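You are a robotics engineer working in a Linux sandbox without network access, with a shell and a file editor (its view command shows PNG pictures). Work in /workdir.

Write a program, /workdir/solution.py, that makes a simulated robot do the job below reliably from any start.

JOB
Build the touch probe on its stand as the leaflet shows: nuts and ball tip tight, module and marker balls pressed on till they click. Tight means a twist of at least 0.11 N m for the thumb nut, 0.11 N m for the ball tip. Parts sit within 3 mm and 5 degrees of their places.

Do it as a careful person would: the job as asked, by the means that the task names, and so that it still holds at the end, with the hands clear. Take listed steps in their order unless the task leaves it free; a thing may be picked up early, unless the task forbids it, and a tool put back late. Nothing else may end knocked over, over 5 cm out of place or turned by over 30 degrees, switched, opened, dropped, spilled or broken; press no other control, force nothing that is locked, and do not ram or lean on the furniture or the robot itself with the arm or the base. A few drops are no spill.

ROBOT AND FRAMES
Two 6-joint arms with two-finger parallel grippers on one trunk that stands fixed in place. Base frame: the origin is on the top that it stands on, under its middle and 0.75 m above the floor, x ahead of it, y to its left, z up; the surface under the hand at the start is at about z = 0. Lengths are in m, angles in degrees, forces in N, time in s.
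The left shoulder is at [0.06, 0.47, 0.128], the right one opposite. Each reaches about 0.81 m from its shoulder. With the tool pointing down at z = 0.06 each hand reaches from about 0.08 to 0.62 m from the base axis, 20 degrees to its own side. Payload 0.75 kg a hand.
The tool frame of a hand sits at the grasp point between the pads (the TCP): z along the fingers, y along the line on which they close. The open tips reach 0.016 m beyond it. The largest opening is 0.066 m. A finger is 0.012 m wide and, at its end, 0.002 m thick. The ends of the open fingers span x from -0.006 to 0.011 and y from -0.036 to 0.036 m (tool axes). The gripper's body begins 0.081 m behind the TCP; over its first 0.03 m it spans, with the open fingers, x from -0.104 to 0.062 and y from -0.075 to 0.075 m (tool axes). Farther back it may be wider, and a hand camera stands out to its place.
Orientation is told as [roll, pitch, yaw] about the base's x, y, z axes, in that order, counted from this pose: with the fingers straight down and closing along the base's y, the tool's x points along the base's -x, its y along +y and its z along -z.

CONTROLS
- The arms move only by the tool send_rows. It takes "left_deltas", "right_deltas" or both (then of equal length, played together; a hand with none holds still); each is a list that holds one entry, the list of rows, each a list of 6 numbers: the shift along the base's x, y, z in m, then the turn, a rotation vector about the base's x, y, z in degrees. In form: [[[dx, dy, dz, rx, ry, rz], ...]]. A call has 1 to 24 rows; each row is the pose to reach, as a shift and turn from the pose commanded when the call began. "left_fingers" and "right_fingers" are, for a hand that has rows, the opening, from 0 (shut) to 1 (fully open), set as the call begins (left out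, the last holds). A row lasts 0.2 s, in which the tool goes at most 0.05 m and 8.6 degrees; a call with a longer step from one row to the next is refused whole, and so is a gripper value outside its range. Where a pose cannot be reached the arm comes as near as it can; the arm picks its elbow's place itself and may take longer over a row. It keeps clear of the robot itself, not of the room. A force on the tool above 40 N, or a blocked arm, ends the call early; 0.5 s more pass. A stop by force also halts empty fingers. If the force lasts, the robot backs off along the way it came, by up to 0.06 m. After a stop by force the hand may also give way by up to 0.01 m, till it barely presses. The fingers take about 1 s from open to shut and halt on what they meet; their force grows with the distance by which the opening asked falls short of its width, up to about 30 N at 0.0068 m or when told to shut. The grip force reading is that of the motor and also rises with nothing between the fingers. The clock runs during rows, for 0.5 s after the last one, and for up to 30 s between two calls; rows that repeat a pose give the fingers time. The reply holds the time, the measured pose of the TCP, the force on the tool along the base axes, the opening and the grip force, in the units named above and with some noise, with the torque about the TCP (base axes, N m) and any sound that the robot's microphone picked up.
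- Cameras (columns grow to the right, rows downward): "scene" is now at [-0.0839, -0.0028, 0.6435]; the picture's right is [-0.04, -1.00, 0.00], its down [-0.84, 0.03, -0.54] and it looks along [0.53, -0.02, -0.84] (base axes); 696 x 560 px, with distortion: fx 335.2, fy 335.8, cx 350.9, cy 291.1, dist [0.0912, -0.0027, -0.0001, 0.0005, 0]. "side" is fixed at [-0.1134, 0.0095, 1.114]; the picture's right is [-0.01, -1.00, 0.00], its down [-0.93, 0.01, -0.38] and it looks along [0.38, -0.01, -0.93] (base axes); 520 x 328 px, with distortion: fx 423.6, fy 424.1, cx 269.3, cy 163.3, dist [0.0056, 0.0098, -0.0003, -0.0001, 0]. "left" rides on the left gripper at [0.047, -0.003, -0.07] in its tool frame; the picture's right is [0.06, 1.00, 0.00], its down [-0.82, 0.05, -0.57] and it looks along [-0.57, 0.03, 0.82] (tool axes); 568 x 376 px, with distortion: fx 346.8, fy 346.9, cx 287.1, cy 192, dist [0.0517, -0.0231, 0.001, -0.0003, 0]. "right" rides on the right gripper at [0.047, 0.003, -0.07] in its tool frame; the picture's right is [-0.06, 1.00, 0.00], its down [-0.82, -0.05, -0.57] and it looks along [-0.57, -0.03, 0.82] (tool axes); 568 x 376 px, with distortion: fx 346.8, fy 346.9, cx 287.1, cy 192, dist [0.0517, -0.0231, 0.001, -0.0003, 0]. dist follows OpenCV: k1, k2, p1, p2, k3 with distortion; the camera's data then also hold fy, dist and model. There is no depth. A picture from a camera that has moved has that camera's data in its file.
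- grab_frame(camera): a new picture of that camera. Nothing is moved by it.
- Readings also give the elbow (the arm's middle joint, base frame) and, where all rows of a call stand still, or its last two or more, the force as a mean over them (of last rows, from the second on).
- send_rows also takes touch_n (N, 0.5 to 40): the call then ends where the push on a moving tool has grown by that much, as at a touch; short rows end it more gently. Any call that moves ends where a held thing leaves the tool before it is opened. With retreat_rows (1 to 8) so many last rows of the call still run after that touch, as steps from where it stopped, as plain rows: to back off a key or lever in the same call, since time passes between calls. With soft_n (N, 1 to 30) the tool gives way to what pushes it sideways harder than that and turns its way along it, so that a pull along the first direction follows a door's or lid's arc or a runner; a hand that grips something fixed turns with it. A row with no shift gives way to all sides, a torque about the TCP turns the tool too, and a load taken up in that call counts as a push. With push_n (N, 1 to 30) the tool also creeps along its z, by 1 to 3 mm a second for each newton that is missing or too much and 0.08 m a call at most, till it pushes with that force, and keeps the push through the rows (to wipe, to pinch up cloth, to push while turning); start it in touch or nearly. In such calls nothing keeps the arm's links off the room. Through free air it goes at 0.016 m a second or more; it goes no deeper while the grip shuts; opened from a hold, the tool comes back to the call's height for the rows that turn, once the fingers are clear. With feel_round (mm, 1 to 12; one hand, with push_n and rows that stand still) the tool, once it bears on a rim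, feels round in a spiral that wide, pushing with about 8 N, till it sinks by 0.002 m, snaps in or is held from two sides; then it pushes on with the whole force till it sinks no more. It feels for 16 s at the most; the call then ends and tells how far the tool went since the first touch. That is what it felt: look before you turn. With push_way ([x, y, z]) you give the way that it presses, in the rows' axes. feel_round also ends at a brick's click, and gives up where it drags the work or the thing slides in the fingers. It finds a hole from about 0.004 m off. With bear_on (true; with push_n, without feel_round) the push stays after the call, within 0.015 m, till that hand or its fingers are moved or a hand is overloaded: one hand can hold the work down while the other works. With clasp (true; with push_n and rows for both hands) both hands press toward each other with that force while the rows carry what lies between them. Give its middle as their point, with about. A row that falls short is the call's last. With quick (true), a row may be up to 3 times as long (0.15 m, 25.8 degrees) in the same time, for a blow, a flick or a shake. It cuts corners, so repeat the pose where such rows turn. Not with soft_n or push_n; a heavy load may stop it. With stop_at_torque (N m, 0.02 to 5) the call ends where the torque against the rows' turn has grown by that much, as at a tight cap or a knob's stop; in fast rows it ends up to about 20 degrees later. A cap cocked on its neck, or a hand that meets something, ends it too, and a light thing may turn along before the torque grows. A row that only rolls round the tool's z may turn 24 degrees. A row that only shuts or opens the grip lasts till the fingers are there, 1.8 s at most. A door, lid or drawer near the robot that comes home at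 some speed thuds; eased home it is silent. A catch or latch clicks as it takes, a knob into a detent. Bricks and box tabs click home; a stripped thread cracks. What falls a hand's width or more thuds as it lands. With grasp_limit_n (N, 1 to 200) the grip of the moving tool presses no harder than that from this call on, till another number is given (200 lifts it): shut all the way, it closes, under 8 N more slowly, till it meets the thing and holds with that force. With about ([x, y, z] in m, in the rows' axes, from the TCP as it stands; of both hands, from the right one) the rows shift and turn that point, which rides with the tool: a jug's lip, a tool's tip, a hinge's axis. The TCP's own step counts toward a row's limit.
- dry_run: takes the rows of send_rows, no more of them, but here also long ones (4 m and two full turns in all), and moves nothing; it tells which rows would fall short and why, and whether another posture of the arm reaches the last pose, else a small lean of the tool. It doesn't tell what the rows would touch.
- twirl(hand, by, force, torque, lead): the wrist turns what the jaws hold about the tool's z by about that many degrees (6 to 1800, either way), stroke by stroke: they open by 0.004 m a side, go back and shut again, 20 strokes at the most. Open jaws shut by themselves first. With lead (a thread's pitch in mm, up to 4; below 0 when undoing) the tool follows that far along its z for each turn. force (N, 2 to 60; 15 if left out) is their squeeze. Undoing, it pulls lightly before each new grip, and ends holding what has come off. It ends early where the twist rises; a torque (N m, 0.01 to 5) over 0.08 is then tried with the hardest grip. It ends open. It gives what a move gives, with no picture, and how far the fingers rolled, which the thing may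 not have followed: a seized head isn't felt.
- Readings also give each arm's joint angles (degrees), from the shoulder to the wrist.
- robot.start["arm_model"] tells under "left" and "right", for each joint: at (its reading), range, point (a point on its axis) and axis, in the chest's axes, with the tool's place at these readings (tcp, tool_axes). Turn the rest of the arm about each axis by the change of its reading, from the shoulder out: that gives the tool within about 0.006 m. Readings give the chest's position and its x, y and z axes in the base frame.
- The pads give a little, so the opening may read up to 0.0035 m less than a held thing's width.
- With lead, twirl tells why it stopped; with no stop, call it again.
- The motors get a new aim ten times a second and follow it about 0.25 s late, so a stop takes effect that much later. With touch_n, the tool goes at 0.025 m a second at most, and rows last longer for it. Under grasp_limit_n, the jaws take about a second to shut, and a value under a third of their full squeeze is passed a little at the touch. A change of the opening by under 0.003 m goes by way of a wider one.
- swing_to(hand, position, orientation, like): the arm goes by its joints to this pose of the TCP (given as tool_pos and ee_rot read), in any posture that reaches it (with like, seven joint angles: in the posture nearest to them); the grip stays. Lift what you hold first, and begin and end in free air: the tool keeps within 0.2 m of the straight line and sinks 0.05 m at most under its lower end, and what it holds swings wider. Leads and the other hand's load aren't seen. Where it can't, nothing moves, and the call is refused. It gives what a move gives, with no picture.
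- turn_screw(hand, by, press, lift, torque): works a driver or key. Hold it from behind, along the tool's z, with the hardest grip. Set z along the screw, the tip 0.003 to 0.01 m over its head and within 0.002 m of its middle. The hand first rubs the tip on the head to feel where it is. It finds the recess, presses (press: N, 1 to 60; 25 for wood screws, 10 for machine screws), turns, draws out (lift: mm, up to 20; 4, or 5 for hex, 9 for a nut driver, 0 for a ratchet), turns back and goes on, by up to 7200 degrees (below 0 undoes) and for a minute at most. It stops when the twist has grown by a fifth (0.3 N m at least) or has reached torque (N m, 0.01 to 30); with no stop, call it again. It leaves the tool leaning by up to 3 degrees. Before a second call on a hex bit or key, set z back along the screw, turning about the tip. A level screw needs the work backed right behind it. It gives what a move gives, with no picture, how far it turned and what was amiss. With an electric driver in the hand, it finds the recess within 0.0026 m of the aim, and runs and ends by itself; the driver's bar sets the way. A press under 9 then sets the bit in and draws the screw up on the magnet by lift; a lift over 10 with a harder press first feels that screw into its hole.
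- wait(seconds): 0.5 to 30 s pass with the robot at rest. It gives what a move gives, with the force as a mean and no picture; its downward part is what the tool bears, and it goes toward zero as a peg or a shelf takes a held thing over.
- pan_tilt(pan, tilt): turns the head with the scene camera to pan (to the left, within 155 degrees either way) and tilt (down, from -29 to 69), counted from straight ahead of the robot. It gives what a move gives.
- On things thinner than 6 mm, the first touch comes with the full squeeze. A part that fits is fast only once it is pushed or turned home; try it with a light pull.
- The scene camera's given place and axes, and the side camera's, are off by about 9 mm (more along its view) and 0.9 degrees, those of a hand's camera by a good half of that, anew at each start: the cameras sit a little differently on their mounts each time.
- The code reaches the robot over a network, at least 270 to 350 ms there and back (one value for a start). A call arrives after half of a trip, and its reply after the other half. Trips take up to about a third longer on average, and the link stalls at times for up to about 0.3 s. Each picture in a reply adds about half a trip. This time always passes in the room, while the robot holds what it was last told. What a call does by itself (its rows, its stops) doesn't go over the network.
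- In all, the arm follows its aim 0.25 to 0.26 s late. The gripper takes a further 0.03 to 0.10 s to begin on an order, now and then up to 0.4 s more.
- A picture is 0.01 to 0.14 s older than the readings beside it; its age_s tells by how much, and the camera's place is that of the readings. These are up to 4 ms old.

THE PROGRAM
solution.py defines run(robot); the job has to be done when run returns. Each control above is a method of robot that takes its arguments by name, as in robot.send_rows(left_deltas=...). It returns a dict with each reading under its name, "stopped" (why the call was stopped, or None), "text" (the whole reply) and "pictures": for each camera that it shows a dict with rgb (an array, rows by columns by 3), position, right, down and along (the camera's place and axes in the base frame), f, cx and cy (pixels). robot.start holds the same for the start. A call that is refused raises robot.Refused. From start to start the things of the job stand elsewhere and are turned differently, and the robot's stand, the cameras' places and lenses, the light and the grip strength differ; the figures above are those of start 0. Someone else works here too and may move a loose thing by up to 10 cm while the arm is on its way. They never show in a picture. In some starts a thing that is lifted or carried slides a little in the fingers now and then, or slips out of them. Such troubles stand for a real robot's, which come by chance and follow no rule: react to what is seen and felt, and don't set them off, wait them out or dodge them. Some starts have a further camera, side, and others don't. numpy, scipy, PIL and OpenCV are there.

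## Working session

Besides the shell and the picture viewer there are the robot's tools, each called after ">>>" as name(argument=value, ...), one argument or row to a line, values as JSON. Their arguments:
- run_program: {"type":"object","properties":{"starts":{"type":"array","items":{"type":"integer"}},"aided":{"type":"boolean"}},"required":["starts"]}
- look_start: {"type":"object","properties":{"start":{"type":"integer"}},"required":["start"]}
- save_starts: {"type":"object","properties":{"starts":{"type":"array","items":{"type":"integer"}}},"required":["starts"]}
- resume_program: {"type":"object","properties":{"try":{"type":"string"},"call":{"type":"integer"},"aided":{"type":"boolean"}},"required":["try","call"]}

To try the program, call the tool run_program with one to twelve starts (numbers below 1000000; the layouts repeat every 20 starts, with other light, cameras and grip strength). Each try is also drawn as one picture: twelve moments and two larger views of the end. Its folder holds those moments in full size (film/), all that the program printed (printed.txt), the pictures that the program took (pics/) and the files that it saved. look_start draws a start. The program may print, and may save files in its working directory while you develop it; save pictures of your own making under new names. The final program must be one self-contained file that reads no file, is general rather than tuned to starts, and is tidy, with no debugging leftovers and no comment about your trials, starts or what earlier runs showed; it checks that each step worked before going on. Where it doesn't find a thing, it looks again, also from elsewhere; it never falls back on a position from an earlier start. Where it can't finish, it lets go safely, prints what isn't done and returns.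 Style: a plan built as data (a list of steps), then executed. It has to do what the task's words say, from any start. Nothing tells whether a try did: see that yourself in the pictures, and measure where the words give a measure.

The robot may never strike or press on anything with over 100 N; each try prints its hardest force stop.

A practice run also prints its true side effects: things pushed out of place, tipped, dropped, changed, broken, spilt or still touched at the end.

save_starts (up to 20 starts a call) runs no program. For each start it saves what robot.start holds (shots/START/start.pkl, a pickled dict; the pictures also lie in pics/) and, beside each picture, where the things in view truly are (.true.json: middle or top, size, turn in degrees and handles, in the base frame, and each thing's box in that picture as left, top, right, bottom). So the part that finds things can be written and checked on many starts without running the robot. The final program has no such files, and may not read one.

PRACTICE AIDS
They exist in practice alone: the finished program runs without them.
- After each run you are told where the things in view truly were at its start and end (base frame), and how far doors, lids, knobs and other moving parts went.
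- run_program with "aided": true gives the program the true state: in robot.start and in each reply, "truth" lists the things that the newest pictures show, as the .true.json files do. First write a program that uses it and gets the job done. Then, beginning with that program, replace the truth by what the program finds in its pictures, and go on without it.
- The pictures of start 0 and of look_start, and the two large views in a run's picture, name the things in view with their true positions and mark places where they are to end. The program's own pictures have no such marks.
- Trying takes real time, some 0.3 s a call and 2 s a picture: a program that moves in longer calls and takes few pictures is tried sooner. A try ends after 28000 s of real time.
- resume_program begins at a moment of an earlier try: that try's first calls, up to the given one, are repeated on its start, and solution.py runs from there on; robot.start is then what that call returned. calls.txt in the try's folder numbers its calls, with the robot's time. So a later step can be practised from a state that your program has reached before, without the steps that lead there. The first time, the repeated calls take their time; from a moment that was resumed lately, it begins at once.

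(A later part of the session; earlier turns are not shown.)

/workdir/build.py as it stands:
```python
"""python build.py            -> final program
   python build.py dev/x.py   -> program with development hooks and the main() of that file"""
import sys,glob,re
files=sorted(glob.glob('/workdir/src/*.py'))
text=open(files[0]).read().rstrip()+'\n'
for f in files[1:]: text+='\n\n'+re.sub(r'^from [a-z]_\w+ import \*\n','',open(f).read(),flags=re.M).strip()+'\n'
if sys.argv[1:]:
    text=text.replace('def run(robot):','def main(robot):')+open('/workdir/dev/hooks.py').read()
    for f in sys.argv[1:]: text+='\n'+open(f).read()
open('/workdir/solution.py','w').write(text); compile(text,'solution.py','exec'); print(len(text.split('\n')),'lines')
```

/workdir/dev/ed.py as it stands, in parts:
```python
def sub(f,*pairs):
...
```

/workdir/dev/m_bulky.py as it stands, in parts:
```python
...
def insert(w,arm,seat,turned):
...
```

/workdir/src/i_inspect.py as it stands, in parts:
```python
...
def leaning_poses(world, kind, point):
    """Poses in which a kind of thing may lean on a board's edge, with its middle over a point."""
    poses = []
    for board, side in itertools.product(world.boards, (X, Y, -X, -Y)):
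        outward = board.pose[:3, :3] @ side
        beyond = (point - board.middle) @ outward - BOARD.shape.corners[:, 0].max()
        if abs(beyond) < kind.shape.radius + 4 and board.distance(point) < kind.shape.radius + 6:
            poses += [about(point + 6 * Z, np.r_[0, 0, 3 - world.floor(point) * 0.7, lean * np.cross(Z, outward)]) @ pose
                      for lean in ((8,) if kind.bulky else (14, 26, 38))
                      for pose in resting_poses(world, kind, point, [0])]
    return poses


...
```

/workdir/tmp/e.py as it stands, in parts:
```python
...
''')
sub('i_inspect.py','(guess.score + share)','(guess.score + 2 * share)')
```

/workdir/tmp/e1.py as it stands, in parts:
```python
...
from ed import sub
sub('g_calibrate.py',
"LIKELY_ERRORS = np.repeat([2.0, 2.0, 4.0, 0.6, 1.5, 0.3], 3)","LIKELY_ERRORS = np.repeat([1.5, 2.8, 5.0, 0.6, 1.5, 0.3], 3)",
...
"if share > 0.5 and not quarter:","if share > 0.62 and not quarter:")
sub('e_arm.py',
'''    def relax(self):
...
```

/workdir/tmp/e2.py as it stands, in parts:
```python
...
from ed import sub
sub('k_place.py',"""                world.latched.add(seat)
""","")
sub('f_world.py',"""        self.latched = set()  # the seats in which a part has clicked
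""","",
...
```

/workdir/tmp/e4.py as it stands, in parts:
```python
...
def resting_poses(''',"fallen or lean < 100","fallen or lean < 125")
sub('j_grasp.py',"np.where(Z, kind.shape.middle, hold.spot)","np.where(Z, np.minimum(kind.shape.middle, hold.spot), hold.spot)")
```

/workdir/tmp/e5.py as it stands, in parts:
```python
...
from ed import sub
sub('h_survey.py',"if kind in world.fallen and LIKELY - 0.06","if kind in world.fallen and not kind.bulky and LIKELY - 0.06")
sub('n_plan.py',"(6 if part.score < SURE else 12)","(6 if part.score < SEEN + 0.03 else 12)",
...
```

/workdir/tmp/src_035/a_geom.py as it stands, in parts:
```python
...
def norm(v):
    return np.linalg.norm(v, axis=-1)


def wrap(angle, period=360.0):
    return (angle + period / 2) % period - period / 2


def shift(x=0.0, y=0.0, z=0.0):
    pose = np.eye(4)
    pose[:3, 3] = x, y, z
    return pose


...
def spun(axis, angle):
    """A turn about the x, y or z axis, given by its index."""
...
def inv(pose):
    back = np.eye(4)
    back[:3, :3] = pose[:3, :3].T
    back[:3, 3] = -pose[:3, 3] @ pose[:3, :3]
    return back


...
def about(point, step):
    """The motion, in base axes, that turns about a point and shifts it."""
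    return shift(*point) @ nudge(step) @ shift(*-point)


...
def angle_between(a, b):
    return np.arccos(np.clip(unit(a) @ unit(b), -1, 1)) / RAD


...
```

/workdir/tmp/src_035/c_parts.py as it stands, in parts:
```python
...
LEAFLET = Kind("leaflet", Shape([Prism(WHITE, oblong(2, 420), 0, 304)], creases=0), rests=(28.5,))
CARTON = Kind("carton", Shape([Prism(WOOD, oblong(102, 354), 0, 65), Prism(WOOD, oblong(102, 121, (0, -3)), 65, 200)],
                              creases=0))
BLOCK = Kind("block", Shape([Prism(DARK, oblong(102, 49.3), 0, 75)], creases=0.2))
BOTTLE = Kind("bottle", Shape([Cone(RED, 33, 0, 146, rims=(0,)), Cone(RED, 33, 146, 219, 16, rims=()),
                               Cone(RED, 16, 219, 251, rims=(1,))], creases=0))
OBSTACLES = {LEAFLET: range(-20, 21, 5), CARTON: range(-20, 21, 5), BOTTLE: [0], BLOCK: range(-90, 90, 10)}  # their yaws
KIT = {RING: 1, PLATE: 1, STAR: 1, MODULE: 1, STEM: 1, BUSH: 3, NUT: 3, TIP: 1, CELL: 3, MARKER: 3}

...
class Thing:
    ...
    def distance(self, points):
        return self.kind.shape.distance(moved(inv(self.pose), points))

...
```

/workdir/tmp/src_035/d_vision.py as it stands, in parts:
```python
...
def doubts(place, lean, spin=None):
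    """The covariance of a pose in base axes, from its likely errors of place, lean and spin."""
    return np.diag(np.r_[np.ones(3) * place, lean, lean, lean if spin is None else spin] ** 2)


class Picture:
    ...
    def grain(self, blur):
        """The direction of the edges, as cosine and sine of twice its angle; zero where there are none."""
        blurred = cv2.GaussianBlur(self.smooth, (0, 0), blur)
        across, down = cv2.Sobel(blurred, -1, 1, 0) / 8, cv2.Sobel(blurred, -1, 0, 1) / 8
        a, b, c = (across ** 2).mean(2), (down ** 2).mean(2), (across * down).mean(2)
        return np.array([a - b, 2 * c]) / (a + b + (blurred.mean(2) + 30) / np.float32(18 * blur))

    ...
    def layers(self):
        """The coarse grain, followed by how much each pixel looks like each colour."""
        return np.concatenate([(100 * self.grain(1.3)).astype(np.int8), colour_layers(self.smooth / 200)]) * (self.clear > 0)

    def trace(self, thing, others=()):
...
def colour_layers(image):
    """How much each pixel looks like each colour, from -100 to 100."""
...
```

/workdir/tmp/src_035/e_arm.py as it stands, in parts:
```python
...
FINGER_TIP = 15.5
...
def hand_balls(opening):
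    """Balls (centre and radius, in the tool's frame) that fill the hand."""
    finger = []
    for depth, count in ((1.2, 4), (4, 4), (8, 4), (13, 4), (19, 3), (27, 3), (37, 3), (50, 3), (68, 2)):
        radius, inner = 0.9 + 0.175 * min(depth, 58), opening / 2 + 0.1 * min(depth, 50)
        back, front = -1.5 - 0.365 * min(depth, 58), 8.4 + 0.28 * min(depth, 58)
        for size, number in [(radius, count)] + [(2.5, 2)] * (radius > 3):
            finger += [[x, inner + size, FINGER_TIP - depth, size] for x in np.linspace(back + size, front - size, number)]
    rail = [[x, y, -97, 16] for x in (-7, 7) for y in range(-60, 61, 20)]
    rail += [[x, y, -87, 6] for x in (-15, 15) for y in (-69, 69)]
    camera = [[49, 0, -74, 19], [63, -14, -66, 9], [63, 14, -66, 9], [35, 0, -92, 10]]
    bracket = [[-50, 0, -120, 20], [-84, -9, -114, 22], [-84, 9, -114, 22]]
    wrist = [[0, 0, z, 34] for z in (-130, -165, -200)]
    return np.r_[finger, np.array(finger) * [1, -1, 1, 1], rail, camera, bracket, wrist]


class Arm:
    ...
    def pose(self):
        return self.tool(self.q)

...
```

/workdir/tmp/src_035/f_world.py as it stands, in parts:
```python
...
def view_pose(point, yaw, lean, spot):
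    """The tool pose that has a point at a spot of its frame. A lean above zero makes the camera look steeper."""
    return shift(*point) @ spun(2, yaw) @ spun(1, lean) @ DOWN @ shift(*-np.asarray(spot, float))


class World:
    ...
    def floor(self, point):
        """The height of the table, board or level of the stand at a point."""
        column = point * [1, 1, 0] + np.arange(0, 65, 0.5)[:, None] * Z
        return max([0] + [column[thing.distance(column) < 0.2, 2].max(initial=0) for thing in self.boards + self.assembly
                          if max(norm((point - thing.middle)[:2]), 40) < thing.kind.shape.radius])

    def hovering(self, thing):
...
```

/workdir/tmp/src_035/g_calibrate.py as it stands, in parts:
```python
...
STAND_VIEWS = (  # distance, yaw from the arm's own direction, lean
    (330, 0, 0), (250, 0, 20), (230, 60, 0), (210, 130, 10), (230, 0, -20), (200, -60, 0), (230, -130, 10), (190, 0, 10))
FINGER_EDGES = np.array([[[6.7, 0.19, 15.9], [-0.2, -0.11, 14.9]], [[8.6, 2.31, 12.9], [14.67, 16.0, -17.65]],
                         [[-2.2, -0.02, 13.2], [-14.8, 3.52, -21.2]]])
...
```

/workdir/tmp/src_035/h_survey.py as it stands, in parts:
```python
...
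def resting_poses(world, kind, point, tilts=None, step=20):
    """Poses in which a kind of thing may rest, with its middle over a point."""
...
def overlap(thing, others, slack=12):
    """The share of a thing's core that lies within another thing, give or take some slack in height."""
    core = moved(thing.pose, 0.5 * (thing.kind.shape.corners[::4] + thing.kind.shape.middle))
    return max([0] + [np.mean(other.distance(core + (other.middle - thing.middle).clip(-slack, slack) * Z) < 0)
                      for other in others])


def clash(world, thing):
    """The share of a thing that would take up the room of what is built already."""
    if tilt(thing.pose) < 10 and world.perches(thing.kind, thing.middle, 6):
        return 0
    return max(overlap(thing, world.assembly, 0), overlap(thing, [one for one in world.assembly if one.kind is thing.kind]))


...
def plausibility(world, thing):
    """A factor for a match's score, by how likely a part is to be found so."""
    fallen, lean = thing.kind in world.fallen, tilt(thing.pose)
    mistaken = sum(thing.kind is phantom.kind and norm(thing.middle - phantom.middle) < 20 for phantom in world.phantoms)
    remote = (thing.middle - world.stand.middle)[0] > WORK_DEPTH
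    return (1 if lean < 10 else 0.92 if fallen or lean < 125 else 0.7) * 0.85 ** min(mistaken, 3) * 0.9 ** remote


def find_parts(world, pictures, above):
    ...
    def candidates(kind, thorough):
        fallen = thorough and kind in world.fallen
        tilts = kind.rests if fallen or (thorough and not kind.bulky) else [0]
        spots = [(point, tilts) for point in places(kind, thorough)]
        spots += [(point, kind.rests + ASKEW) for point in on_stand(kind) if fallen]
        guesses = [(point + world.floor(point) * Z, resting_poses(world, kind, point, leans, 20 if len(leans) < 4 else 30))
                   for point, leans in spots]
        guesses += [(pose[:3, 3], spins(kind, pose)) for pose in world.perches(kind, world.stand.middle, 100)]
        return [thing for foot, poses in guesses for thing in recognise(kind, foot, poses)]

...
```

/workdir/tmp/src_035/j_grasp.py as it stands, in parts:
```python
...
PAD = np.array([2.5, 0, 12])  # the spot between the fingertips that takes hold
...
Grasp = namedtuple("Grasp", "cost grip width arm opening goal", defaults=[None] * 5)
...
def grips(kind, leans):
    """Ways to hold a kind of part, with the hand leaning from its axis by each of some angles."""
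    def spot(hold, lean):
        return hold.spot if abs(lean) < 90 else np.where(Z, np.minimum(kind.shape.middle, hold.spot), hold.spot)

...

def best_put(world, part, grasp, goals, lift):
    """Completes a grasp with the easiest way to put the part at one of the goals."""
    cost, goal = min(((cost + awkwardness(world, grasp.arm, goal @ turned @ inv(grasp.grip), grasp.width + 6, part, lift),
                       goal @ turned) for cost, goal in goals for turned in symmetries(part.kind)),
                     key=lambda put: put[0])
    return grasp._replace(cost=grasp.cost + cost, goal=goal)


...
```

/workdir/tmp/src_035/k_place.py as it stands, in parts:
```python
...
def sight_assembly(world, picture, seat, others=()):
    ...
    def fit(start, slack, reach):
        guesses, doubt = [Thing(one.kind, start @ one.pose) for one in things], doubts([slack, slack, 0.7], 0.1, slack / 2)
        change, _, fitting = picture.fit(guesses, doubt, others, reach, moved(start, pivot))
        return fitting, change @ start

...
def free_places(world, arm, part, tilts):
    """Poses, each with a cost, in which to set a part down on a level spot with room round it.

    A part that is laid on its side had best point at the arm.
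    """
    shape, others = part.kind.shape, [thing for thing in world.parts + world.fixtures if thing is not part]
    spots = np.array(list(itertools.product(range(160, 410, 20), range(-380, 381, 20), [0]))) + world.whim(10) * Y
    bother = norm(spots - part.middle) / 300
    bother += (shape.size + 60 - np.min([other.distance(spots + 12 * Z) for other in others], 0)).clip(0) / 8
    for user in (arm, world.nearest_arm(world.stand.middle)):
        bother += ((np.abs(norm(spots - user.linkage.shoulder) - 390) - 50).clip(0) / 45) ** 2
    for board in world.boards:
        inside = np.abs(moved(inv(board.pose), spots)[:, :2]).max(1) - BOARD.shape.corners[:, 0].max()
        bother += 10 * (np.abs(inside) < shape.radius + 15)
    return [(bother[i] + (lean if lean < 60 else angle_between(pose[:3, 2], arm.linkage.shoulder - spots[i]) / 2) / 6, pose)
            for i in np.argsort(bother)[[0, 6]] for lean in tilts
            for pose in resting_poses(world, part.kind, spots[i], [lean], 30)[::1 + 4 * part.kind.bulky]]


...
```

```bash
cd /workdir && python - <<'EOF'
import sys; sys.path.insert(0,'dev')
from ed import sub
sub('c_parts.py','''OBSTACLES = {LEAFLET: range(-20, 21, 5), CARTON: range(-20, 21, 5), BOTTLE: [0], BLOCK: range(-90, 90, 10)}  # their yaws
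''','''OBSTACLES = {  # what stands behind the work area, with the yaws at which it is looked for
    LEAFLET: range(-20, 21, 5), CARTON: range(-20, 21, 5), BOTTLE: [0], BLOCK: range(-90, 90, 10)}
''')
sub('d_vision.py','''        return np.concatenate([(100 * self.grain(1.3)).astype(np.int8), colour_layers(self.smooth / 200)]) * (self.clear > 0)
''','''        grain = (100 * self.grain(1.3)).astype(np.int8)
        return np.concatenate([grain, colour_layers(self.smooth / 200)]) * (self.clear > 0)
''')
sub('e_arm.py','''            finger += [[x, inner + size, FINGER_TIP - depth, size] for x in np.linspace(back + size, front - size, number)]
''','''            finger += [[x, inner + size, FINGER_TIP - depth, size]
                       for x in np.linspace(back + size, front - size, number)]
''')
sub('f_world.py','''        return max([0] + [column[thing.distance(column) < 0.2, 2].max(initial=0) for thing in self.boards + self.assembly
''','''        return max([0] + [column[thing.distance(column) < 0.2, 2].max(initial=0)
                          for thing in self.boards + self.assembly
''')
sub('g_calibrate.py','''(210, 130, 10), (230, 0, -20)''','''(210, 130, 10),
    (230, 0, -20)''')
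sub('h_survey.py','''    return max(overlap(thing, world.assembly, 0), overlap(thing, [one for one in world.assembly if one.kind is thing.kind]))
''','''    twins = [part for part in world.assembly if part.kind is thing.kind]
    return max(overlap(thing, world.assembly, 0), overlap(thing, twins))
''','''    mistaken = sum(thing.kind is phantom.kind and norm(thing.middle - phantom.middle) < 20 for phantom in world.phantoms)
''','''    errors = sum(thing.kind is phantom.kind and norm(thing.middle - phantom.middle) < 20 for phantom in world.phantoms)
''','min(mistaken, 3)','min(errors, 3)','''        guesses = [(point + world.floor(point) * Z, resting_poses(world, kind, point, leans, 20 if len(leans) < 4 else 30))
                   for point, leans in spots]
''','''        guesses = [(point + world.floor(point) * Z,
                    resting_poses(world, kind, point, leans, 20 if len(leans) < 4 else 30)) for point, leans in spots]
''')
sub('i_inspect.py','''            poses += [about(point + 6 * Z, np.r_[0, 0, 3 - world.floor(point) * 0.7, lean * np.cross(Z, outward)]) @ pose
''','''            rise = 3 - 0.7 * world.floor(point)
            poses += [about(point + 6 * Z, np.r_[rise * Z, lean * np.cross(Z, outward)]) @ pose
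''')
sub('j_grasp.py',('    def spot(hold, lean):','def best_put'),'''    def grip(hold, side, lean):
        spot = hold.spot if abs(lean) < 90 else np.where(Z, np.minimum(kind.shape.middle, hold.spot), hold.spot)
        return inv(view_pose(spot, hold.direction + side, lean, PAD))

    return [Grasp(abs(wrap(lean, 180)) / 15 + rank, grip(hold, side, lean), hold.width)
            for lean in leans for rank, hold in enumerate(kind.holds) for side in (-90, 90)[:1 + (kind.period == 120)]]


def end_grips(kind):
    """Ways to hold a lying part by its two ends."""
    across = shift(*kind.shape.middle) @ spun(0, 90)
    return [Grasp(0, inv(across @ view_pose((0, 0, 0), 0, lean, PAD)), kind.shape.height)
            for lean in range(0, kind.period or 1, 30)]


''')
sub('k_place.py','''        guesses, doubt = [Thing(one.kind, start @ one.pose) for one in things], doubts([slack, slack, 0.7], 0.1, slack / 2)
''','''        guesses = [Thing(one.kind, start @ one.pose) for one in things]
        doubt = doubts([slack, slack, 0.7], 0.1, slack / 2)
''','''    return [(bother[i] + (lean if lean < 60 else angle_between(pose[:3, 2], arm.linkage.shoulder - spots[i]) / 2) / 6, pose)
''','''    inward = arm.linkage.shoulder - spots
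    return [(bother[i] + (lean if lean < 60 else angle_between(pose[:3, 2], inward[i]) / 2) / 6, pose)
''')
EOF
python build.py && python dev/check.py; awk 'length>120{print FILENAME": "FNR": "length}' src/*.py; python dev/t_chain.py 4,6,12; python build.py dev/m_bulky.py; rm -rf tmp/src_035; cp -r src tmp/src_035
```

```text
2185 lines
undefined set()
src/j_grasp.py: 67: 122
4 marker ball at [ 374. -146.    8.] rel [ 40. -98.] t83 | 8/l40/w16/t0 direct 4 3s
6 thumb nut at [352. -92.   7.] rel [  67. -141.] t180 | 18/l140/w20/t90 8/l40/w20/t0 direct 4 4s
12 load cell at [334. 128.  10.] rel [56. 82.] t90 | 11/l90/w14/t90 13/l50/w20/t0 direct 8 6s
2330 lines
```

>>> run_program(
  starts=[200,203,206,209,214,218],
  aided=true,
)

```text
start 200: the program ran to its end; ended at 2075 s after 727 calls; force stops 0; side effects: none; picture: runs/035_start200/film.png
truly, at the start (base frame, m): sensor ring middle [0.361, 0.393, 0.014], turned 42.0 degrees; load cell middle [0.157, -0.05, 0.007], turned 175.0 degrees; load cell middle [0.304, -0.153, 0.007], turned -30.0 degrees; load cell middle [0.232, -0.383, 0.015], turned -109.0 degrees; tool plate middle [0.385, 0.216, 0.054], turned 26.0 degrees; spring bush middle [0.153, -0.199, 0.005], turned -177.0 degrees; spring bush middle [0.23, -0.341, 0.013], turned 76.0 degrees; spring bush middle [0.432, -0.162, 0.005], turned -141.0 degrees; probe stem middle [0.411, -0.445, 0.036], turned 119.0 degrees; marker star middle [0.191, 0.218, 0.015], turned 157.0 degrees; amplifier module middle [0.245, 0.436, 0.02], turned -174.0 degrees; thumb nut middle [0.441, -0.107, 0.008], turned 146.0 degrees; thumb nut middle [0.436, -0.225, 0.016], turned 170.0 degrees; thumb nut middle [0.262, -0.125, 0.008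], turned 28.0 degrees; ball tip middle [0.261, -0.456, 0.032], turned 66.0 degrees; marker ball middle [0.199, -0.25, 0.02], turned 104.0 degrees
truly, at the end (base frame, m): sensor ring middle [0.28, 0.0, 0.042], turned 151.0 degrees; load cell middle [0.297, -0.029, 0.05], turned -125.0 degrees; load cell middle [0.297, 0.03, 0.05], turned -140.0 degrees; load cell middle [0.246, 0.0, 0.05], turned -108.0 degrees; tool plate middle [0.28, 0.001, 0.103], turned 30.0 degrees; spring bush middle [0.153, -0.199, 0.005], turned -177.0 degrees; spring bush middle [0.23, -0.341, 0.013], turned 76.0 degrees; spring bush middle [0.432, -0.162, 0.005], turned -141.0 degrees; probe stem middle [0.281, 0.001, 0.104], turned 178.0 degrees; marker star middle [0.286, -0.009, 0.138], turned 31.0 degrees; amplifier module middle [0.28, 0.0, 0.042], turned -90.0 degrees; thumb nut middle [0.441, -0.107, 0.008], turned 146.0 degrees; thumb nut middle [0.436, -0.225, 0.016], turned 170.0 degrees; thumb nut middle [0.262, -0.125, 0.008], turned 28.0 degrees; ball tip middle [0.183, -0.141, 0.01], turned 134.0 degrees; marker ball middle [0.199, -0.25, 0.02], turned 104.0 degrees
BUDGET at screw on ball tip
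FAILED 19 screw on ball tip 727
real 2916 calls 1663

start 203: the program ran to its end; ended at 2052 s after 791 calls; force stops 0; side effects: none; picture: runs/035_start203/film.png
truly, at the start (base frame, m): sensor ring middle [0.331, 0.467, 0.011], turned -5.0 degrees; load cell middle [0.474, -0.144, 0.007], turned 123.0 degrees; load cell middle [0.229, -0.261, 0.007], turned 5.0 degrees; load cell middle [0.531, -0.271, 0.007], turned 50.0 degrees; tool plate middle [0.339, 0.232, 0.054], turned -114.0 degrees; spring bush middle [0.226, 0.004, 0.005], turned 20.0 degrees; spring bush middle [0.562, -0.439, 0.005], turned 177.0 degrees; spring bush middle [0.499, -0.467, 0.013], turned -38.0 degrees; probe stem middle [0.481, -0.365, 0.036], turned 54.0 degrees; marker star middle [0.211, 0.149, 0.011], turned 67.0 degrees; amplifier module middle [0.315, 0.054, 0.012], turned -116.0 degrees; thumb nut middle [0.252, -0.458, 0.016], turned -165.0 degrees; thumb nut middle [0.328, -0.177, 0.008], turned 64.0 degrees; thumb nut middle [0.383, -0.345, 0.016], turned -73.0 degrees; ball tip middle [0.361, -0.479, 0.032], turned 177.0 degrees; marker ball middle [0.456, -0.004, 0.012], turned -73.0 degrees
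truly, at the end (base frame, m): sensor ring middle [0.33, -0.05, 0.042], turned 29.0 degrees; load cell middle [0.347, -0.08, 0.05], turned -108.0 degrees; load cell middle [0.296, -0.049, 0.05], turned -56.0 degrees; load cell middle [0.347, -0.021, 0.05], turned -10.0 degrees; tool plate middle [0.33, -0.049, 0.103], turned -90.0 degrees; spring bush middle [0.226, 0.004, 0.005], turned 20.0 degrees; spring bush middle [0.562, -0.439, 0.005], turned 177.0 degrees; spring bush middle [0.499, -0.467, 0.013], turned -38.0 degrees; probe stem middle [0.331, -0.049, 0.104], turned 99.0 degrees; marker star middle [0.336, -0.059, 0.138], turned 30.0 degrees; amplifier module middle [0.33, -0.05, 0.042], turned -90.0 degrees; thumb nut middle [0.252, -0.458, 0.016], turned -165.0 degrees; thumb nut middle [0.328, -0.177, 0.008], turned 64.0 degrees; thumb nut middle [0.383, -0.345, 0.016], turned -73.0 degrees; ball tip middle [0.33, -0.049, 0.167], turned -120.0 degrees; marker ball middle [0.456, -0.004, 0.012], turned -73.0 degrees
real 3163 calls 1723

start 206: the program ran to its end; ended at 1944 s after 720 calls; force stops 0; side effects: none; picture: runs/035_start206/film.png
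truly, at the start (base frame, m): sensor ring middle [0.438, 0.353, 0.014], turned -154.0 degrees; load cell middle [0.238, -0.179, 0.007], turned -41.0 degrees; load cell middle [0.472, -0.191, 0.007], turned -5.0 degrees; load cell middle [0.269, -0.322, 0.015], turned 28.0 degrees; tool plate middle [0.472, 0.21, 0.054], turned 1.0 degrees; spring bush middle [0.289, -0.257, 0.013], turned -12.0 degrees; spring bush middle [0.214, -0.007, 0.005], turned -165.0 degrees; spring bush middle [0.358, -0.179, 0.005], turned -108.0 degrees; probe stem middle [0.229, -0.278, 0.028], turned -44.0 degrees; marker star middle [0.207, 0.237, 0.011], turned -142.0 degrees; amplifier module middle [0.237, 0.341, 0.02], turned -129.0 degrees; thumb nut middle [0.328, -0.559, 0.008], turned -140.0 degrees; thumb nut middle [0.463, -0.052, 0.008], turned -168.0 degrees; thumb nut middle [0.394, -0.503, 0.016], turned 77.0 degrees; ball tip middle [0.282, -0.429, 0.032], turned 76.0 degrees; marker ball middle [0.391, -0.361, 0.02], turned -165.0 degrees
truly, at the end (base frame, m): sensor ring middle [0.331, -0.05, 0.042], turned -89.0 degrees; load cell middle [0.348, -0.079, 0.05], turned -10.0 degrees; load cell middle [0.348, -0.02, 0.05], turned 13.0 degrees; load cell middle [0.297, -0.05, 0.05], turned 136.0 degrees; tool plate middle [0.331, -0.05, 0.103], turned -90.0 degrees; spring bush middle [0.289, -0.257, 0.013], turned -12.0 degrees; spring bush middle [0.214, -0.007, 0.005], turned -165.0 degrees; spring bush middle [0.358, -0.179, 0.005], turned -108.0 degrees; probe stem middle [0.331, -0.05, 0.104], turned -57.0 degrees; marker star middle [0.337, -0.04, 0.138], turned 151.0 degrees; amplifier module middle [0.33, -0.05, 0.042], turned -90.0 degrees; thumb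 nut middle [0.328, -0.559, 0.008], turned -140.0 degrees; thumb nut middle [0.463, -0.052, 0.008], turned -168.0 degrees; thumb nut middle [0.394, -0.503, 0.016], turned 77.0 degrees; ball tip middle [0.168, -0.169, 0.024], turned 111.0 degrees; marker ball middle [0.391, -0.361, 0.02], turned -165.0 degrees
BUDGET at screw on ball tip
FAILED 19 screw on ball tip 720
real 2638 calls 1549

start 209: the program ran to its end; ended at 1511 s after 612 calls; force stops 0; side effects: none; picture: runs/035_start209/film.png
truly, at the start (base frame, m): sensor ring middle [0.439, 0.474, 0.012], turned -18.0 degrees; load cell middle [0.352, -0.407, 0.015], turned -88.0 degrees; load cell middle [0.54, -0.517, 0.007], turned 46.0 degrees; load cell middle [0.261, -0.477, 0.015], turned 23.0 degrees; tool plate middle [0.341, 0.206, 0.054], turned 66.0 degrees; spring bush middle [0.414, -0.275, 0.013], turned 81.0 degrees; spring bush middle [0.25, -0.419, 0.013], turned -80.0 degrees; spring bush middle [0.377, -0.264, 0.013], turned 106.0 degrees; probe stem middle [0.351, -0.34, 0.036], turned -110.0 degrees; marker star middle [0.494, 0.023, 0.007], turned 80.0 degrees; amplifier module middle [0.314, 0.065, 0.012], turned -115.0 degrees; thumb nut middle [0.465, -0.11, 0.008], turned -73.0 degrees; thumb nut middle [0.394, -0.151, 0.008], turned 49.0 degrees; thumb nut middle [0.525, -0.454, 0.008], turned 23.0 degrees; ball tip middle [0.232, -0.548, 0.024], turned 31.0 degrees; marker ball middle [0.229, -0.235, 0.012], turned 112.0 degrees
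truly, at the end (base frame, m): sensor ring middle [0.33, -0.049, 0.042], turned 30.0 degrees; load cell middle [0.348, -0.079, 0.05], turned 47.0 degrees; load cell middle [0.348, -0.02, 0.05], turned -152.0 degrees; load cell middle [0.296, -0.049, 0.05], turned 172.0 degrees; tool plate middle [0.33, -0.05, 0.103], turned 150.0 degrees; spring bush middle [0.414, -0.275, 0.013], turned 81.0 degrees; spring bush middle [0.25, -0.419, 0.013], turned -80.0 degrees; spring bush middle [0.377, -0.264, 0.013], turned 106.0 degrees; probe stem middle [0.33, -0.05, 0.104], turned -95.0 degrees; marker star middle [0.336, -0.04, 0.138], turned 150.0 degrees; amplifier module middle [0.33, -0.05, 0.042], turned -91.0 degrees; thumb nut middle [0.465, -0.11, 0.008], turned -73.0 degrees; thumb nut middle [0.394, -0.151, 0.008], turned 49.0 degrees; thumb nut middle [0.525, -0.454, 0.008], turned 23.0 degrees; ball tip middle [0.33, -0.05, 0.167], turned -14.0 degrees; marker ball middle [0.229, -0.235, 0.012], turned 112.0 degrees
real 2626 calls 1281

start 214: the program ran to its end; ended at 1431 s after 545 calls; force stops 0; side effects: none; picture: runs/035_start214/film.png
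truly, at the start (base frame, m): sensor ring middle [0.373, 0.401, 0.014], turned -179.0 degrees; load cell middle [0.459, -0.457, 0.015], turned 178.0 degrees; load cell middle [0.406, -0.157, 0.007], turned 59.0 degrees; load cell middle [0.309, -0.552, 0.007], turned 78.0 degrees; tool plate middle [0.439, 0.195, 0.054], turned -36.0 degrees; spring bush middle [0.254, -0.473, 0.013], turned -79.0 degrees; spring bush middle [0.207, -0.352, 0.005], turned -75.0 degrees; spring bush middle [0.295, -0.329, 0.013], turned 148.0 degrees; probe stem middle [0.372, -0.214, 0.028], turned 26.0 degrees; marker star middle [0.28, 0.185, 0.015], turned 160.0 degrees; amplifier module middle [0.263, 0.369, 0.02], turned 153.0 degrees; thumb nut middle [0.49, -0.424, 0.016], turned -7.0 degrees; thumb nut middle [0.503, -0.231, 0.008], turned 85.0 degrees; thumb nut middle [0.242, -0.213, 0.008], turned -53.0 degrees; ball tip middle [0.346, -0.159, 0.024], turned 84.0 degrees; marker ball middle [0.383, -0.407, 0.02], turned -158.0 degrees
truly, at the end (base frame, m): sensor ring middle [0.329, -0.051, 0.042], turned 30.0 degrees; load cell middle [0.347, -0.08, 0.05], turned -151.0 degrees; load cell middle [0.347, -0.021, 0.05], turned -32.0 degrees; load cell middle [0.296, -0.051, 0.05], turned -178.0 degrees; tool plate middle [0.33, -0.05, 0.103], turned -90.0 degrees; spring bush middle [0.254, -0.473, 0.013], turned -79.0 degrees; spring bush middle [0.207, -0.352, 0.005], turned -75.0 degrees; spring bush middle [0.295, -0.329, 0.013], turned 148.0 degrees; probe stem middle [0.331, -0.05, 0.104], turned 12.0 degrees; marker star middle [0.319, -0.05, 0.138], turned -91.0 degrees; amplifier module middle [0.33, -0.05, 0.042], turned -90.0 degrees; thumb nut middle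 [0.49, -0.424, 0.016], turned -7.0 degrees; thumb nut middle [0.503, -0.231, 0.008], turned 85.0 degrees; thumb nut middle [0.242, -0.213, 0.008], turned -53.0 degrees; ball tip middle [0.33, -0.05, 0.167], turned 98.0 degrees; marker ball middle [0.383, -0.407, 0.02], turned -158.0 degrees
real 1860 calls 1213

start 218: the program ran to its end; ended at 1553 s after 625 calls; force stops 0; side effects: none; picture: runs/035_start218/film.png
truly, at the start (base frame, m): sensor ring middle [0.389, 0.467, 0.011], turned 113.0 degrees; load cell middle [0.405, -0.408, 0.015], turned 131.0 degrees; load cell middle [0.423, -0.119, 0.007], turned -66.0 degrees; load cell middle [0.211, -0.348, 0.007], turned 27.0 degrees; tool plate middle [0.446, 0.203, 0.054], turned -81.0 degrees; spring bush middle [0.335, -0.427, 0.013], turned -137.0 degrees; spring bush middle [0.507, -0.123, 0.005], turned 108.0 degrees; spring bush middle [0.34, -0.209, 0.005], turned -131.0 degrees; probe stem middle [0.4, -0.346, 0.036], turned -78.0 degrees; marker star middle [0.236, 0.221, 0.015], turned -72.0 degrees; amplifier module middle [0.395, 0.356, 0.02], turned -112.0 degrees; thumb nut middle [0.302, -0.168, 0.008], turned 102.0 degrees; thumb nut middle [0.196, -0.447, 0.008], turned -149.0 degrees; thumb nut middle [0.508, -0.377, 0.016], turned 25.0 degrees; ball tip middle [0.219, -0.235, 0.024], turned 120.0 degrees; marker ball middle [0.368, -0.45, 0.02], turned -177.0 degrees
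truly, at the end (base frame, m): sensor ring middle [0.33, -0.05, 0.042], turned -90.0 degrees; load cell middle [0.296, -0.05, 0.05], turned 161.0 degrees; load cell middle [0.347, -0.021, 0.05], turned -141.0 degrees; load cell middle [0.348, -0.079, 0.05], turned -108.0 degrees; tool plate middle [0.331, -0.05, 0.103], turned -90.0 degrees; spring bush middle [0.335, -0.427, 0.013], turned -137.0 degrees; spring bush middle [0.507, -0.123, 0.005], turned 108.0 degrees; spring bush middle [0.34, -0.209, 0.005], turned -131.0 degrees; probe stem middle [0.331, -0.05, 0.104], turned -33.0 degrees; marker star middle [0.337, -0.04, 0.138], turned 150.0 degrees; amplifier module middle [0.33, -0.05, 0.042], turned 91.0 degrees; thumb nut middle [0.302, -0.168, 0.008], turned 101.0 degrees; thumb nut middle [0.196, -0.447, 0.008], turned -149.0 degrees; thumb nut middle [0.508, -0.377, 0.016], turned 25.0 degrees; ball tip middle [0.3, -0.151, 0.01], turned -60.0 degrees; marker ball middle [0.368, -0.45, 0.02], turned -177.0 degrees
BUDGET at screw on ball tip
FAILED 19 screw on ball tip 625
real 2346 calls 1292
```

```bash
cd /workdir; python build.py; for r in 200 206 218; do echo == $r; sed -n '/step 19/,$p' runs/035_start$r/notes.txt | grep -v "sight_assembly\|==== step\|find_obst" | sed 's/array//; s/views 2//; s/plan_grasp tip cost/pg/' | cut -c1-130 | awk '/ pg /{printf "%s/%s ", $3,$8; next}{print}'; done
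```

```text
2185 lines
== 200
5.4/10 496 judge tip [ 258.71 -456.94   32.18] tilt 0 score 0.43  true (([ 261., -456.,   32.]), 0, 66.0)
496 judge ball [ 257.58 -459.2    15.45] tilt 84 score 0.27  true (([ 199., -250.,   20.]), 0, 104.0)
5.3/10 503 pick_up True opening 21.1 grip-plan [-0.59  0.   -0.16  0.06 -0.17  0.06]
505 ! FALL over [274.  -1. 181.]
507 ! !Mishap  ['lost']
524 look_around (([274.05,  -0.92, 204.48]), 18)
13.0/0 532 judge tip [ 189.64 -129.82   19.21] tilt 0 score 0.32  true (([ 183., -141.,   10.]), 96, 134.0)
532 judge ball [ 194.13 -131.18   10.03] tilt 0 score 0.31  true (([ 199., -250.,   20.]), 0, 104.0)
542 look_around (([ 189.03, -128.67,   11.6 ]), 18)
11.9/10 548 judge tip [303.51 -13.32  89.63] tilt 151 score 0.33  true (([ 183., -141.,   10.]), 96, 134.0)
548 judge ball [322.23 -22.51  76.65] tilt 84 score 0.23  true (([ 199., -250.,   20.]), 0, 104.0)
564 look_around (([313.46, -19.07,  85.33]), 18)
5.9/10 572 judge tip [ 181.82 -118.22   14.04] tilt 94 score 0.29  true (([ 183., -141.,   10.]), 96, 134.0)
572 judge ball [ 193.89 -131.72   10.98] tilt 0 score 0.28  true (([ 199., -250.,   20.]), 0, 104.0)
584 look_around (([ 190.2, -126.6,   15.6]), 18)
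9.1/20 591 judge tip [367.76   3.58  21.36] tilt 110 score 0.23  true (([ 183., -141.,   10.]), 96, 134.0)
591 judge ball [350.26  -3.35  15.29] tilt 82 score 0.18  true (([ 199., -250.,   20.]), 0, 104.0)
606 look_around (([358.03,   5.97,  19.6 ]), 18)
8.6/10 613 judge tip [317.37   6.4   76.26] tilt 150 score 0.37  true (([ 183., -141.,   10.]), 96, 134.0)
613 judge ball [320.57  -0.34  62.81] tilt 86 score 0.33  true (([ 199., -250.,   20.]), 0, 104.0)
inf/ inf/ 32.1/140 inf/ 98.4/130 616 pick_up False opening 44.0 
inf/ 625 judge tip [322.38   8.79  89.18] tilt 11 score 0.24  true (([ 183., -141.,   10.]), 96, 134.0)
625 judge ball [328.64   9.54  79.87] tilt 16 score 0.26  true (([ 199., -250.,   20.]), 0, 104.0)
641 look_around (([317.37,   6.4 ,  76.26]), 18)
5.6/10 648 judge tip [300.69  15.82  71.67] tilt 120 score 0.28  true (([ 183., -141.,   10.]), 96, 134.0)
648 judge ball [294.67  19.07  80.91] tilt 83 score 0.24  true (([ 199., -250.,   20.]), 0, 104.0)
664 look_around (([289.41,  18.07,  99.6 ]), 18)
inf/ 671 judge tip [329.     3.51  15.67] tilt 94 score 0.14  true (([ 183., -141.,   10.]), 96, 134.0)
671 judge ball [324.15  -3.24  67.91] tilt 0 score 0.24  true (([ 199., -250.,   20.]), 0, 104.0)
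687 look_around (([320.2 ,   8.62,  19.62]), 18)
inf/ 695 judge tip [ 485.85 -249.3    18.77] tilt 90 score 0.28  true (([ 183., -141.,   10.]), 96, 134.0)
695 judge ball [ 477.8  -266.72    3.88] tilt 82 score 0.23  true (([ 199., -250.,   20.]), 0, 104.0)
707 look_around (([ 475.67, -258.42,    2.12]), 18)
719 look_around (([369.04, 136.52, 128.81]), 18)
3182.1/20 727 judge tip [322.11 -57.8   16.13] tilt 76 score 0.24  true (([ 183., -141.,   10.]), 96, 134.0)
727 judge ball [309.33 -37.87  25.58] tilt 80 score 0.13  true (([ 199., -250.,   20.]), 0, 104.0)
== 206
4.4/0 475 judge tip [ 278.57 -430.23   31.73] tilt 0 score 0.54  true (([ 282., -429.,   32.]), 0, 76.0)
475 judge ball [ 277.94 -430.51   16.38] tilt 89 score 0.32  true (([ 391., -361.,   20.]), 0, -165.0)
4.4/0 483 pick_up True opening 20.9 grip-plan [ 0.21  0.   -1.01 -0.14 -0.   -0.23]
484 ! FALL way [ 381. -243.  139.]
486 ! !Mishap  ['lost']
500 look_around (([ 381.3 , -242.73,  163.2 ]), 18)
50.9/20 507 judge tip [371.13 -57.27  76.4 ] tilt 117 score 0.30  true (([ 369., -209.,   10.]), 96, -9.0)
507 judge ball [366.34 -59.7   64.56] tilt 85 score 0.20  true (([ 391., -361.,   20.]), 0, -165.0)
523 look_around (([363.5 , -64.72,  87.6 ]), 18)
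inf/ 531 judge tip [ 378.94 -219.91   18.98] tilt 58 score 0.34  true (([ 369., -209.,   10.]), 96, -9.0)
531 judge ball [ 372.89 -216.68    7.9 ] tilt 83 score 0.29  true (([ 391., -361.,   20.]), 0, -165.0)
541 look_around (([ 383.27, -205.64,    2.12]), 18)
17.9/20 547 judge tip [304.88 -76.29  75.66] tilt 92 score 0.27  true (([ 369., -209.,   10.]), 96, -9.0)
547 judge ball [302.49 -79.72  76.93] tilt 83 score 0.18  true (([ 391., -361.,   20.]), 0, -165.0)
563 look_around (([297.19, -70.41,  79.1 ]), 18)
inf/ 569 judge tip [228.17 219.93  21.54] tilt 59 score 0.20  true (([ 369., -209.,   10.]), 96, -9.0)
569 judge ball [226.02 211.94  15.48] tilt 89 score 0.19  true (([ 391., -361.,   20.]), 0, -165.0)
581 look_around (([227.  , 211.  ,  18.12]), 18)
inf/ 587 judge tip [256.86  24.94  13.11] tilt 94 score 0.20  true (([ 369., -209.,   10.]), 96, -9.0)
587 judge ball [265.17  28.19  17.27] tilt 86 score 0.17  true (([ 391., -361.,   20.]), 0, -165.0)
599 look_around (([254.27,  28.55,  42.81]), 18)
12.7/20 607 judge tip [315.3  -71.    64.75] tilt 92 score 0.37  true (([ 369., -209.,   10.]), 96, -9.0)
607 judge ball [320.41 -71.56  74.97] tilt 84 score 0.20  true (([ 391., -361.,   20.]), 0, -165.0)
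inf/ 848.9/50 89.1/110 1022.9/60 23.2/110 610 pick_up False opening 44.1 
inf/ 618 judge tip [324.18 -75.39  68.28] tilt 94 score 0.27  true (([ 369., -209.,   10.]), 96, -9.0)
618 judge ball [313.98 -82.03  74.78] tilt 0 score 0.19  true (([ 391., -361.,   20.]), 0, -165.0)
634 look_around (([315.3 , -71.  ,  64.75]), 18)
inf/ 640 judge tip [ 324.47 -501.65   15.39] tilt 120 score 0.18  true (([ 369., -209.,   10.]), 96, -9.0)
640 judge ball [ 325.   -520.2    19.69] tilt 83 score 0.15  true (([ 391., -361.,   20.]), 0, -165.0)
650 look_around (([ 330.46, -510.69,   14.12]), 18)
inf/ 656 judge tip [ 222.6  -410.08   11.25] tilt 116 score 0.25  true (([ 369., -209.,   10.]), 96, -9.0)
656 judge ball [ 235.56 -413.84   22.2 ] tilt 17 score 0.28  true (([ 391., -361.,   20.]), 0, -165.0)
666 look_around (([ 226.82, -410.81,   14.12]), 18)
inf/ 672 judge tip [ 313.12 -545.42    5.96] tilt 95 score 0.31  true (([ 369., -209.,   10.]), 96, -9.0)
672 judge ball [ 329.5  -538.86    8.43] tilt 83 score 0.22  true (([ 391., -361.,   20.]), 0, -165.0)
682 look_around (([ 317.95, -534.89,   14.12]), 18)
inf/ 688 judge tip [ 239.18 -378.93   17.31] tilt 95 score 0.19  true (([ 369., -209.,   10.]), 96, -9.0)
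688 judge ball [ 241.74 -382.     11.41] tilt 81 score 0.26  true (([ 391., -361.,   20.]), 0, -165.0)
698 look_around (([ 245.  , -375.78,   10.12]), 18)
inf/ 704 judge tip [ 367.13 -209.63    9.54] tilt 96 score 0.49  true (([ 369., -209.,   10.]), 96, -9.0)
704 judge ball [ 369.97 -200.31   11.35] tilt 81 score 0.37  true (([ 391., -361.,   20.]), 0, -165.0)
inf/ 6662.4/50 inf/ 16.1/60 11.5/110 711 pick_up True opening 20.2 grip-plan [ 0.42  0.   -0.5  -0.11  0.08 -0.08]
714 sight_load 0.69 [ 0.38 -0.2   0.09 -0.11  0.32 -0.34]
718 sink to -4.0 at -0.7 miss [-0.63  0.24] askew [-0.  -0.3 -0.3] F [ 1.3 -1.6  5.7]
720 set_down [ 164.9 -170.2    2.3   12.   -15.3]
== 218
4.3/0 396 judge tip [ 226.79 -235.01   25.02] tilt 0 score 0.56  true (([ 219., -235.,   24.]), 0, 120.0)
4.2/0 403 pick_up True opening 20.9 grip-plan [-0.39  0.   -0.53  0.12 -0.14  0.18]
404 ! FALL way [ 312. -104.  157.]
406 ! !Mishap  ['lost']
424 look_around (([ 312.7 , -102.49,  182.04]), 18)
inf/ 432 judge tip [378.33 -59.31  31.7 ] tilt 95 score 0.30  true (([ 300., -151.,   10.]), 96, -60.0)
432 judge ball [396.89 -57.62  20.17] tilt 85 score 0.20  true (([ 368., -450.,   20.]), 0, -177.0)
448 look_around (([387.93, -66.25,  85.31]), 18)
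inf/ 454 judge tip [ 606.46 -392.23    6.91] tilt 94 score 0.23  true (([ 300., -151.,   10.]), 96, -60.0)
454 judge ball [ 604.68 -388.39    3.6 ] tilt 82 score 0.21  true (([ 368., -450.,   20.]), 0, -177.0)
464 look_around (([ 612.  , -394.67,    6.12]), 18)
inf/ 472 judge tip [ 594.62 -325.      7.14] tilt 93 score 0.26  true (([ 300., -151.,   10.]), 96, -60.0)
472 judge ball [ 595.23 -333.32    6.42] tilt 86 score 0.21  true (([ 368., -450.,   20.]), 0, -177.0)
482 look_around (([ 596.1 , -326.41,    2.12]), 18)
inf/ 488 judge tip [ 594.94 -324.71    5.98] tilt 94 score 0.27  true (([ 300., -151.,   10.]), 96, -60.0)
488 judge ball [ 592.79 -334.77    8.32] tilt 84 score 0.20  true (([ 368., -450.,   20.]), 0, -177.0)
500 look_around (([ 596.63, -326.25,    2.12]), 18)
573 survey 19
9.2/20 580 judge tip [327.02   1.16  73.78] tilt 97 score 0.22  true (([ 300., -151.,   10.]), 96, -60.0)
580 judge ball [324.94  -6.9   72.92] tilt 82 score 0.20  true (([ 368., -450.,   20.]), 0, -177.0)
596 look_around (([332.89,  -2.58,  81.94]), 18)
8.0/20 605 judge tip [288.93 354.34  29.14] tilt 150 score 0.27  true (([ 300., -151.,   10.]), 96, -60.0)
605 judge ball [287.5  365.67   9.82] tilt 83 score 0.27  true (([ 368., -450.,   20.]), 0, -177.0)
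617 look_around (([291.  , 358.86,  31.6 ]), 18)
inf/ 625 judge tip [156.03 427.07  24.88] tilt 0 score 0.20  true (([ 300., -151.,   10.]), 96, -60.0)
625 judge ball [156.68 427.42   3.18] tilt 81 score 0.20  true (([ 368., -450.,   20.]), 0, -177.0)
```

```bash
cd /workdir && cat tmp/t101.py; python tmp/t101.py 60 035_start200:507:542:183,-141,10 035_start206:486:541:369,-209,10 035_start218:406:448:300,-151,10
```

```text
import sys; sys.path.insert(0,'dev')
from show import *
ims=[]
for arg in sys.argv[2:]:
    run,a,b,xyz=arg.split(':'); d=load(run)
    for p in pictures(d,int(a),int(b))[:4]:
        at=np.array([float(v) for v in xyz.split(',')]); ims.append(draw(p,[],300/float(sys.argv[1])/p.scale(at),crop=300,at=at,text=f'{run[-3:]} {p.n}',g=.6))
save(ims,4)
```

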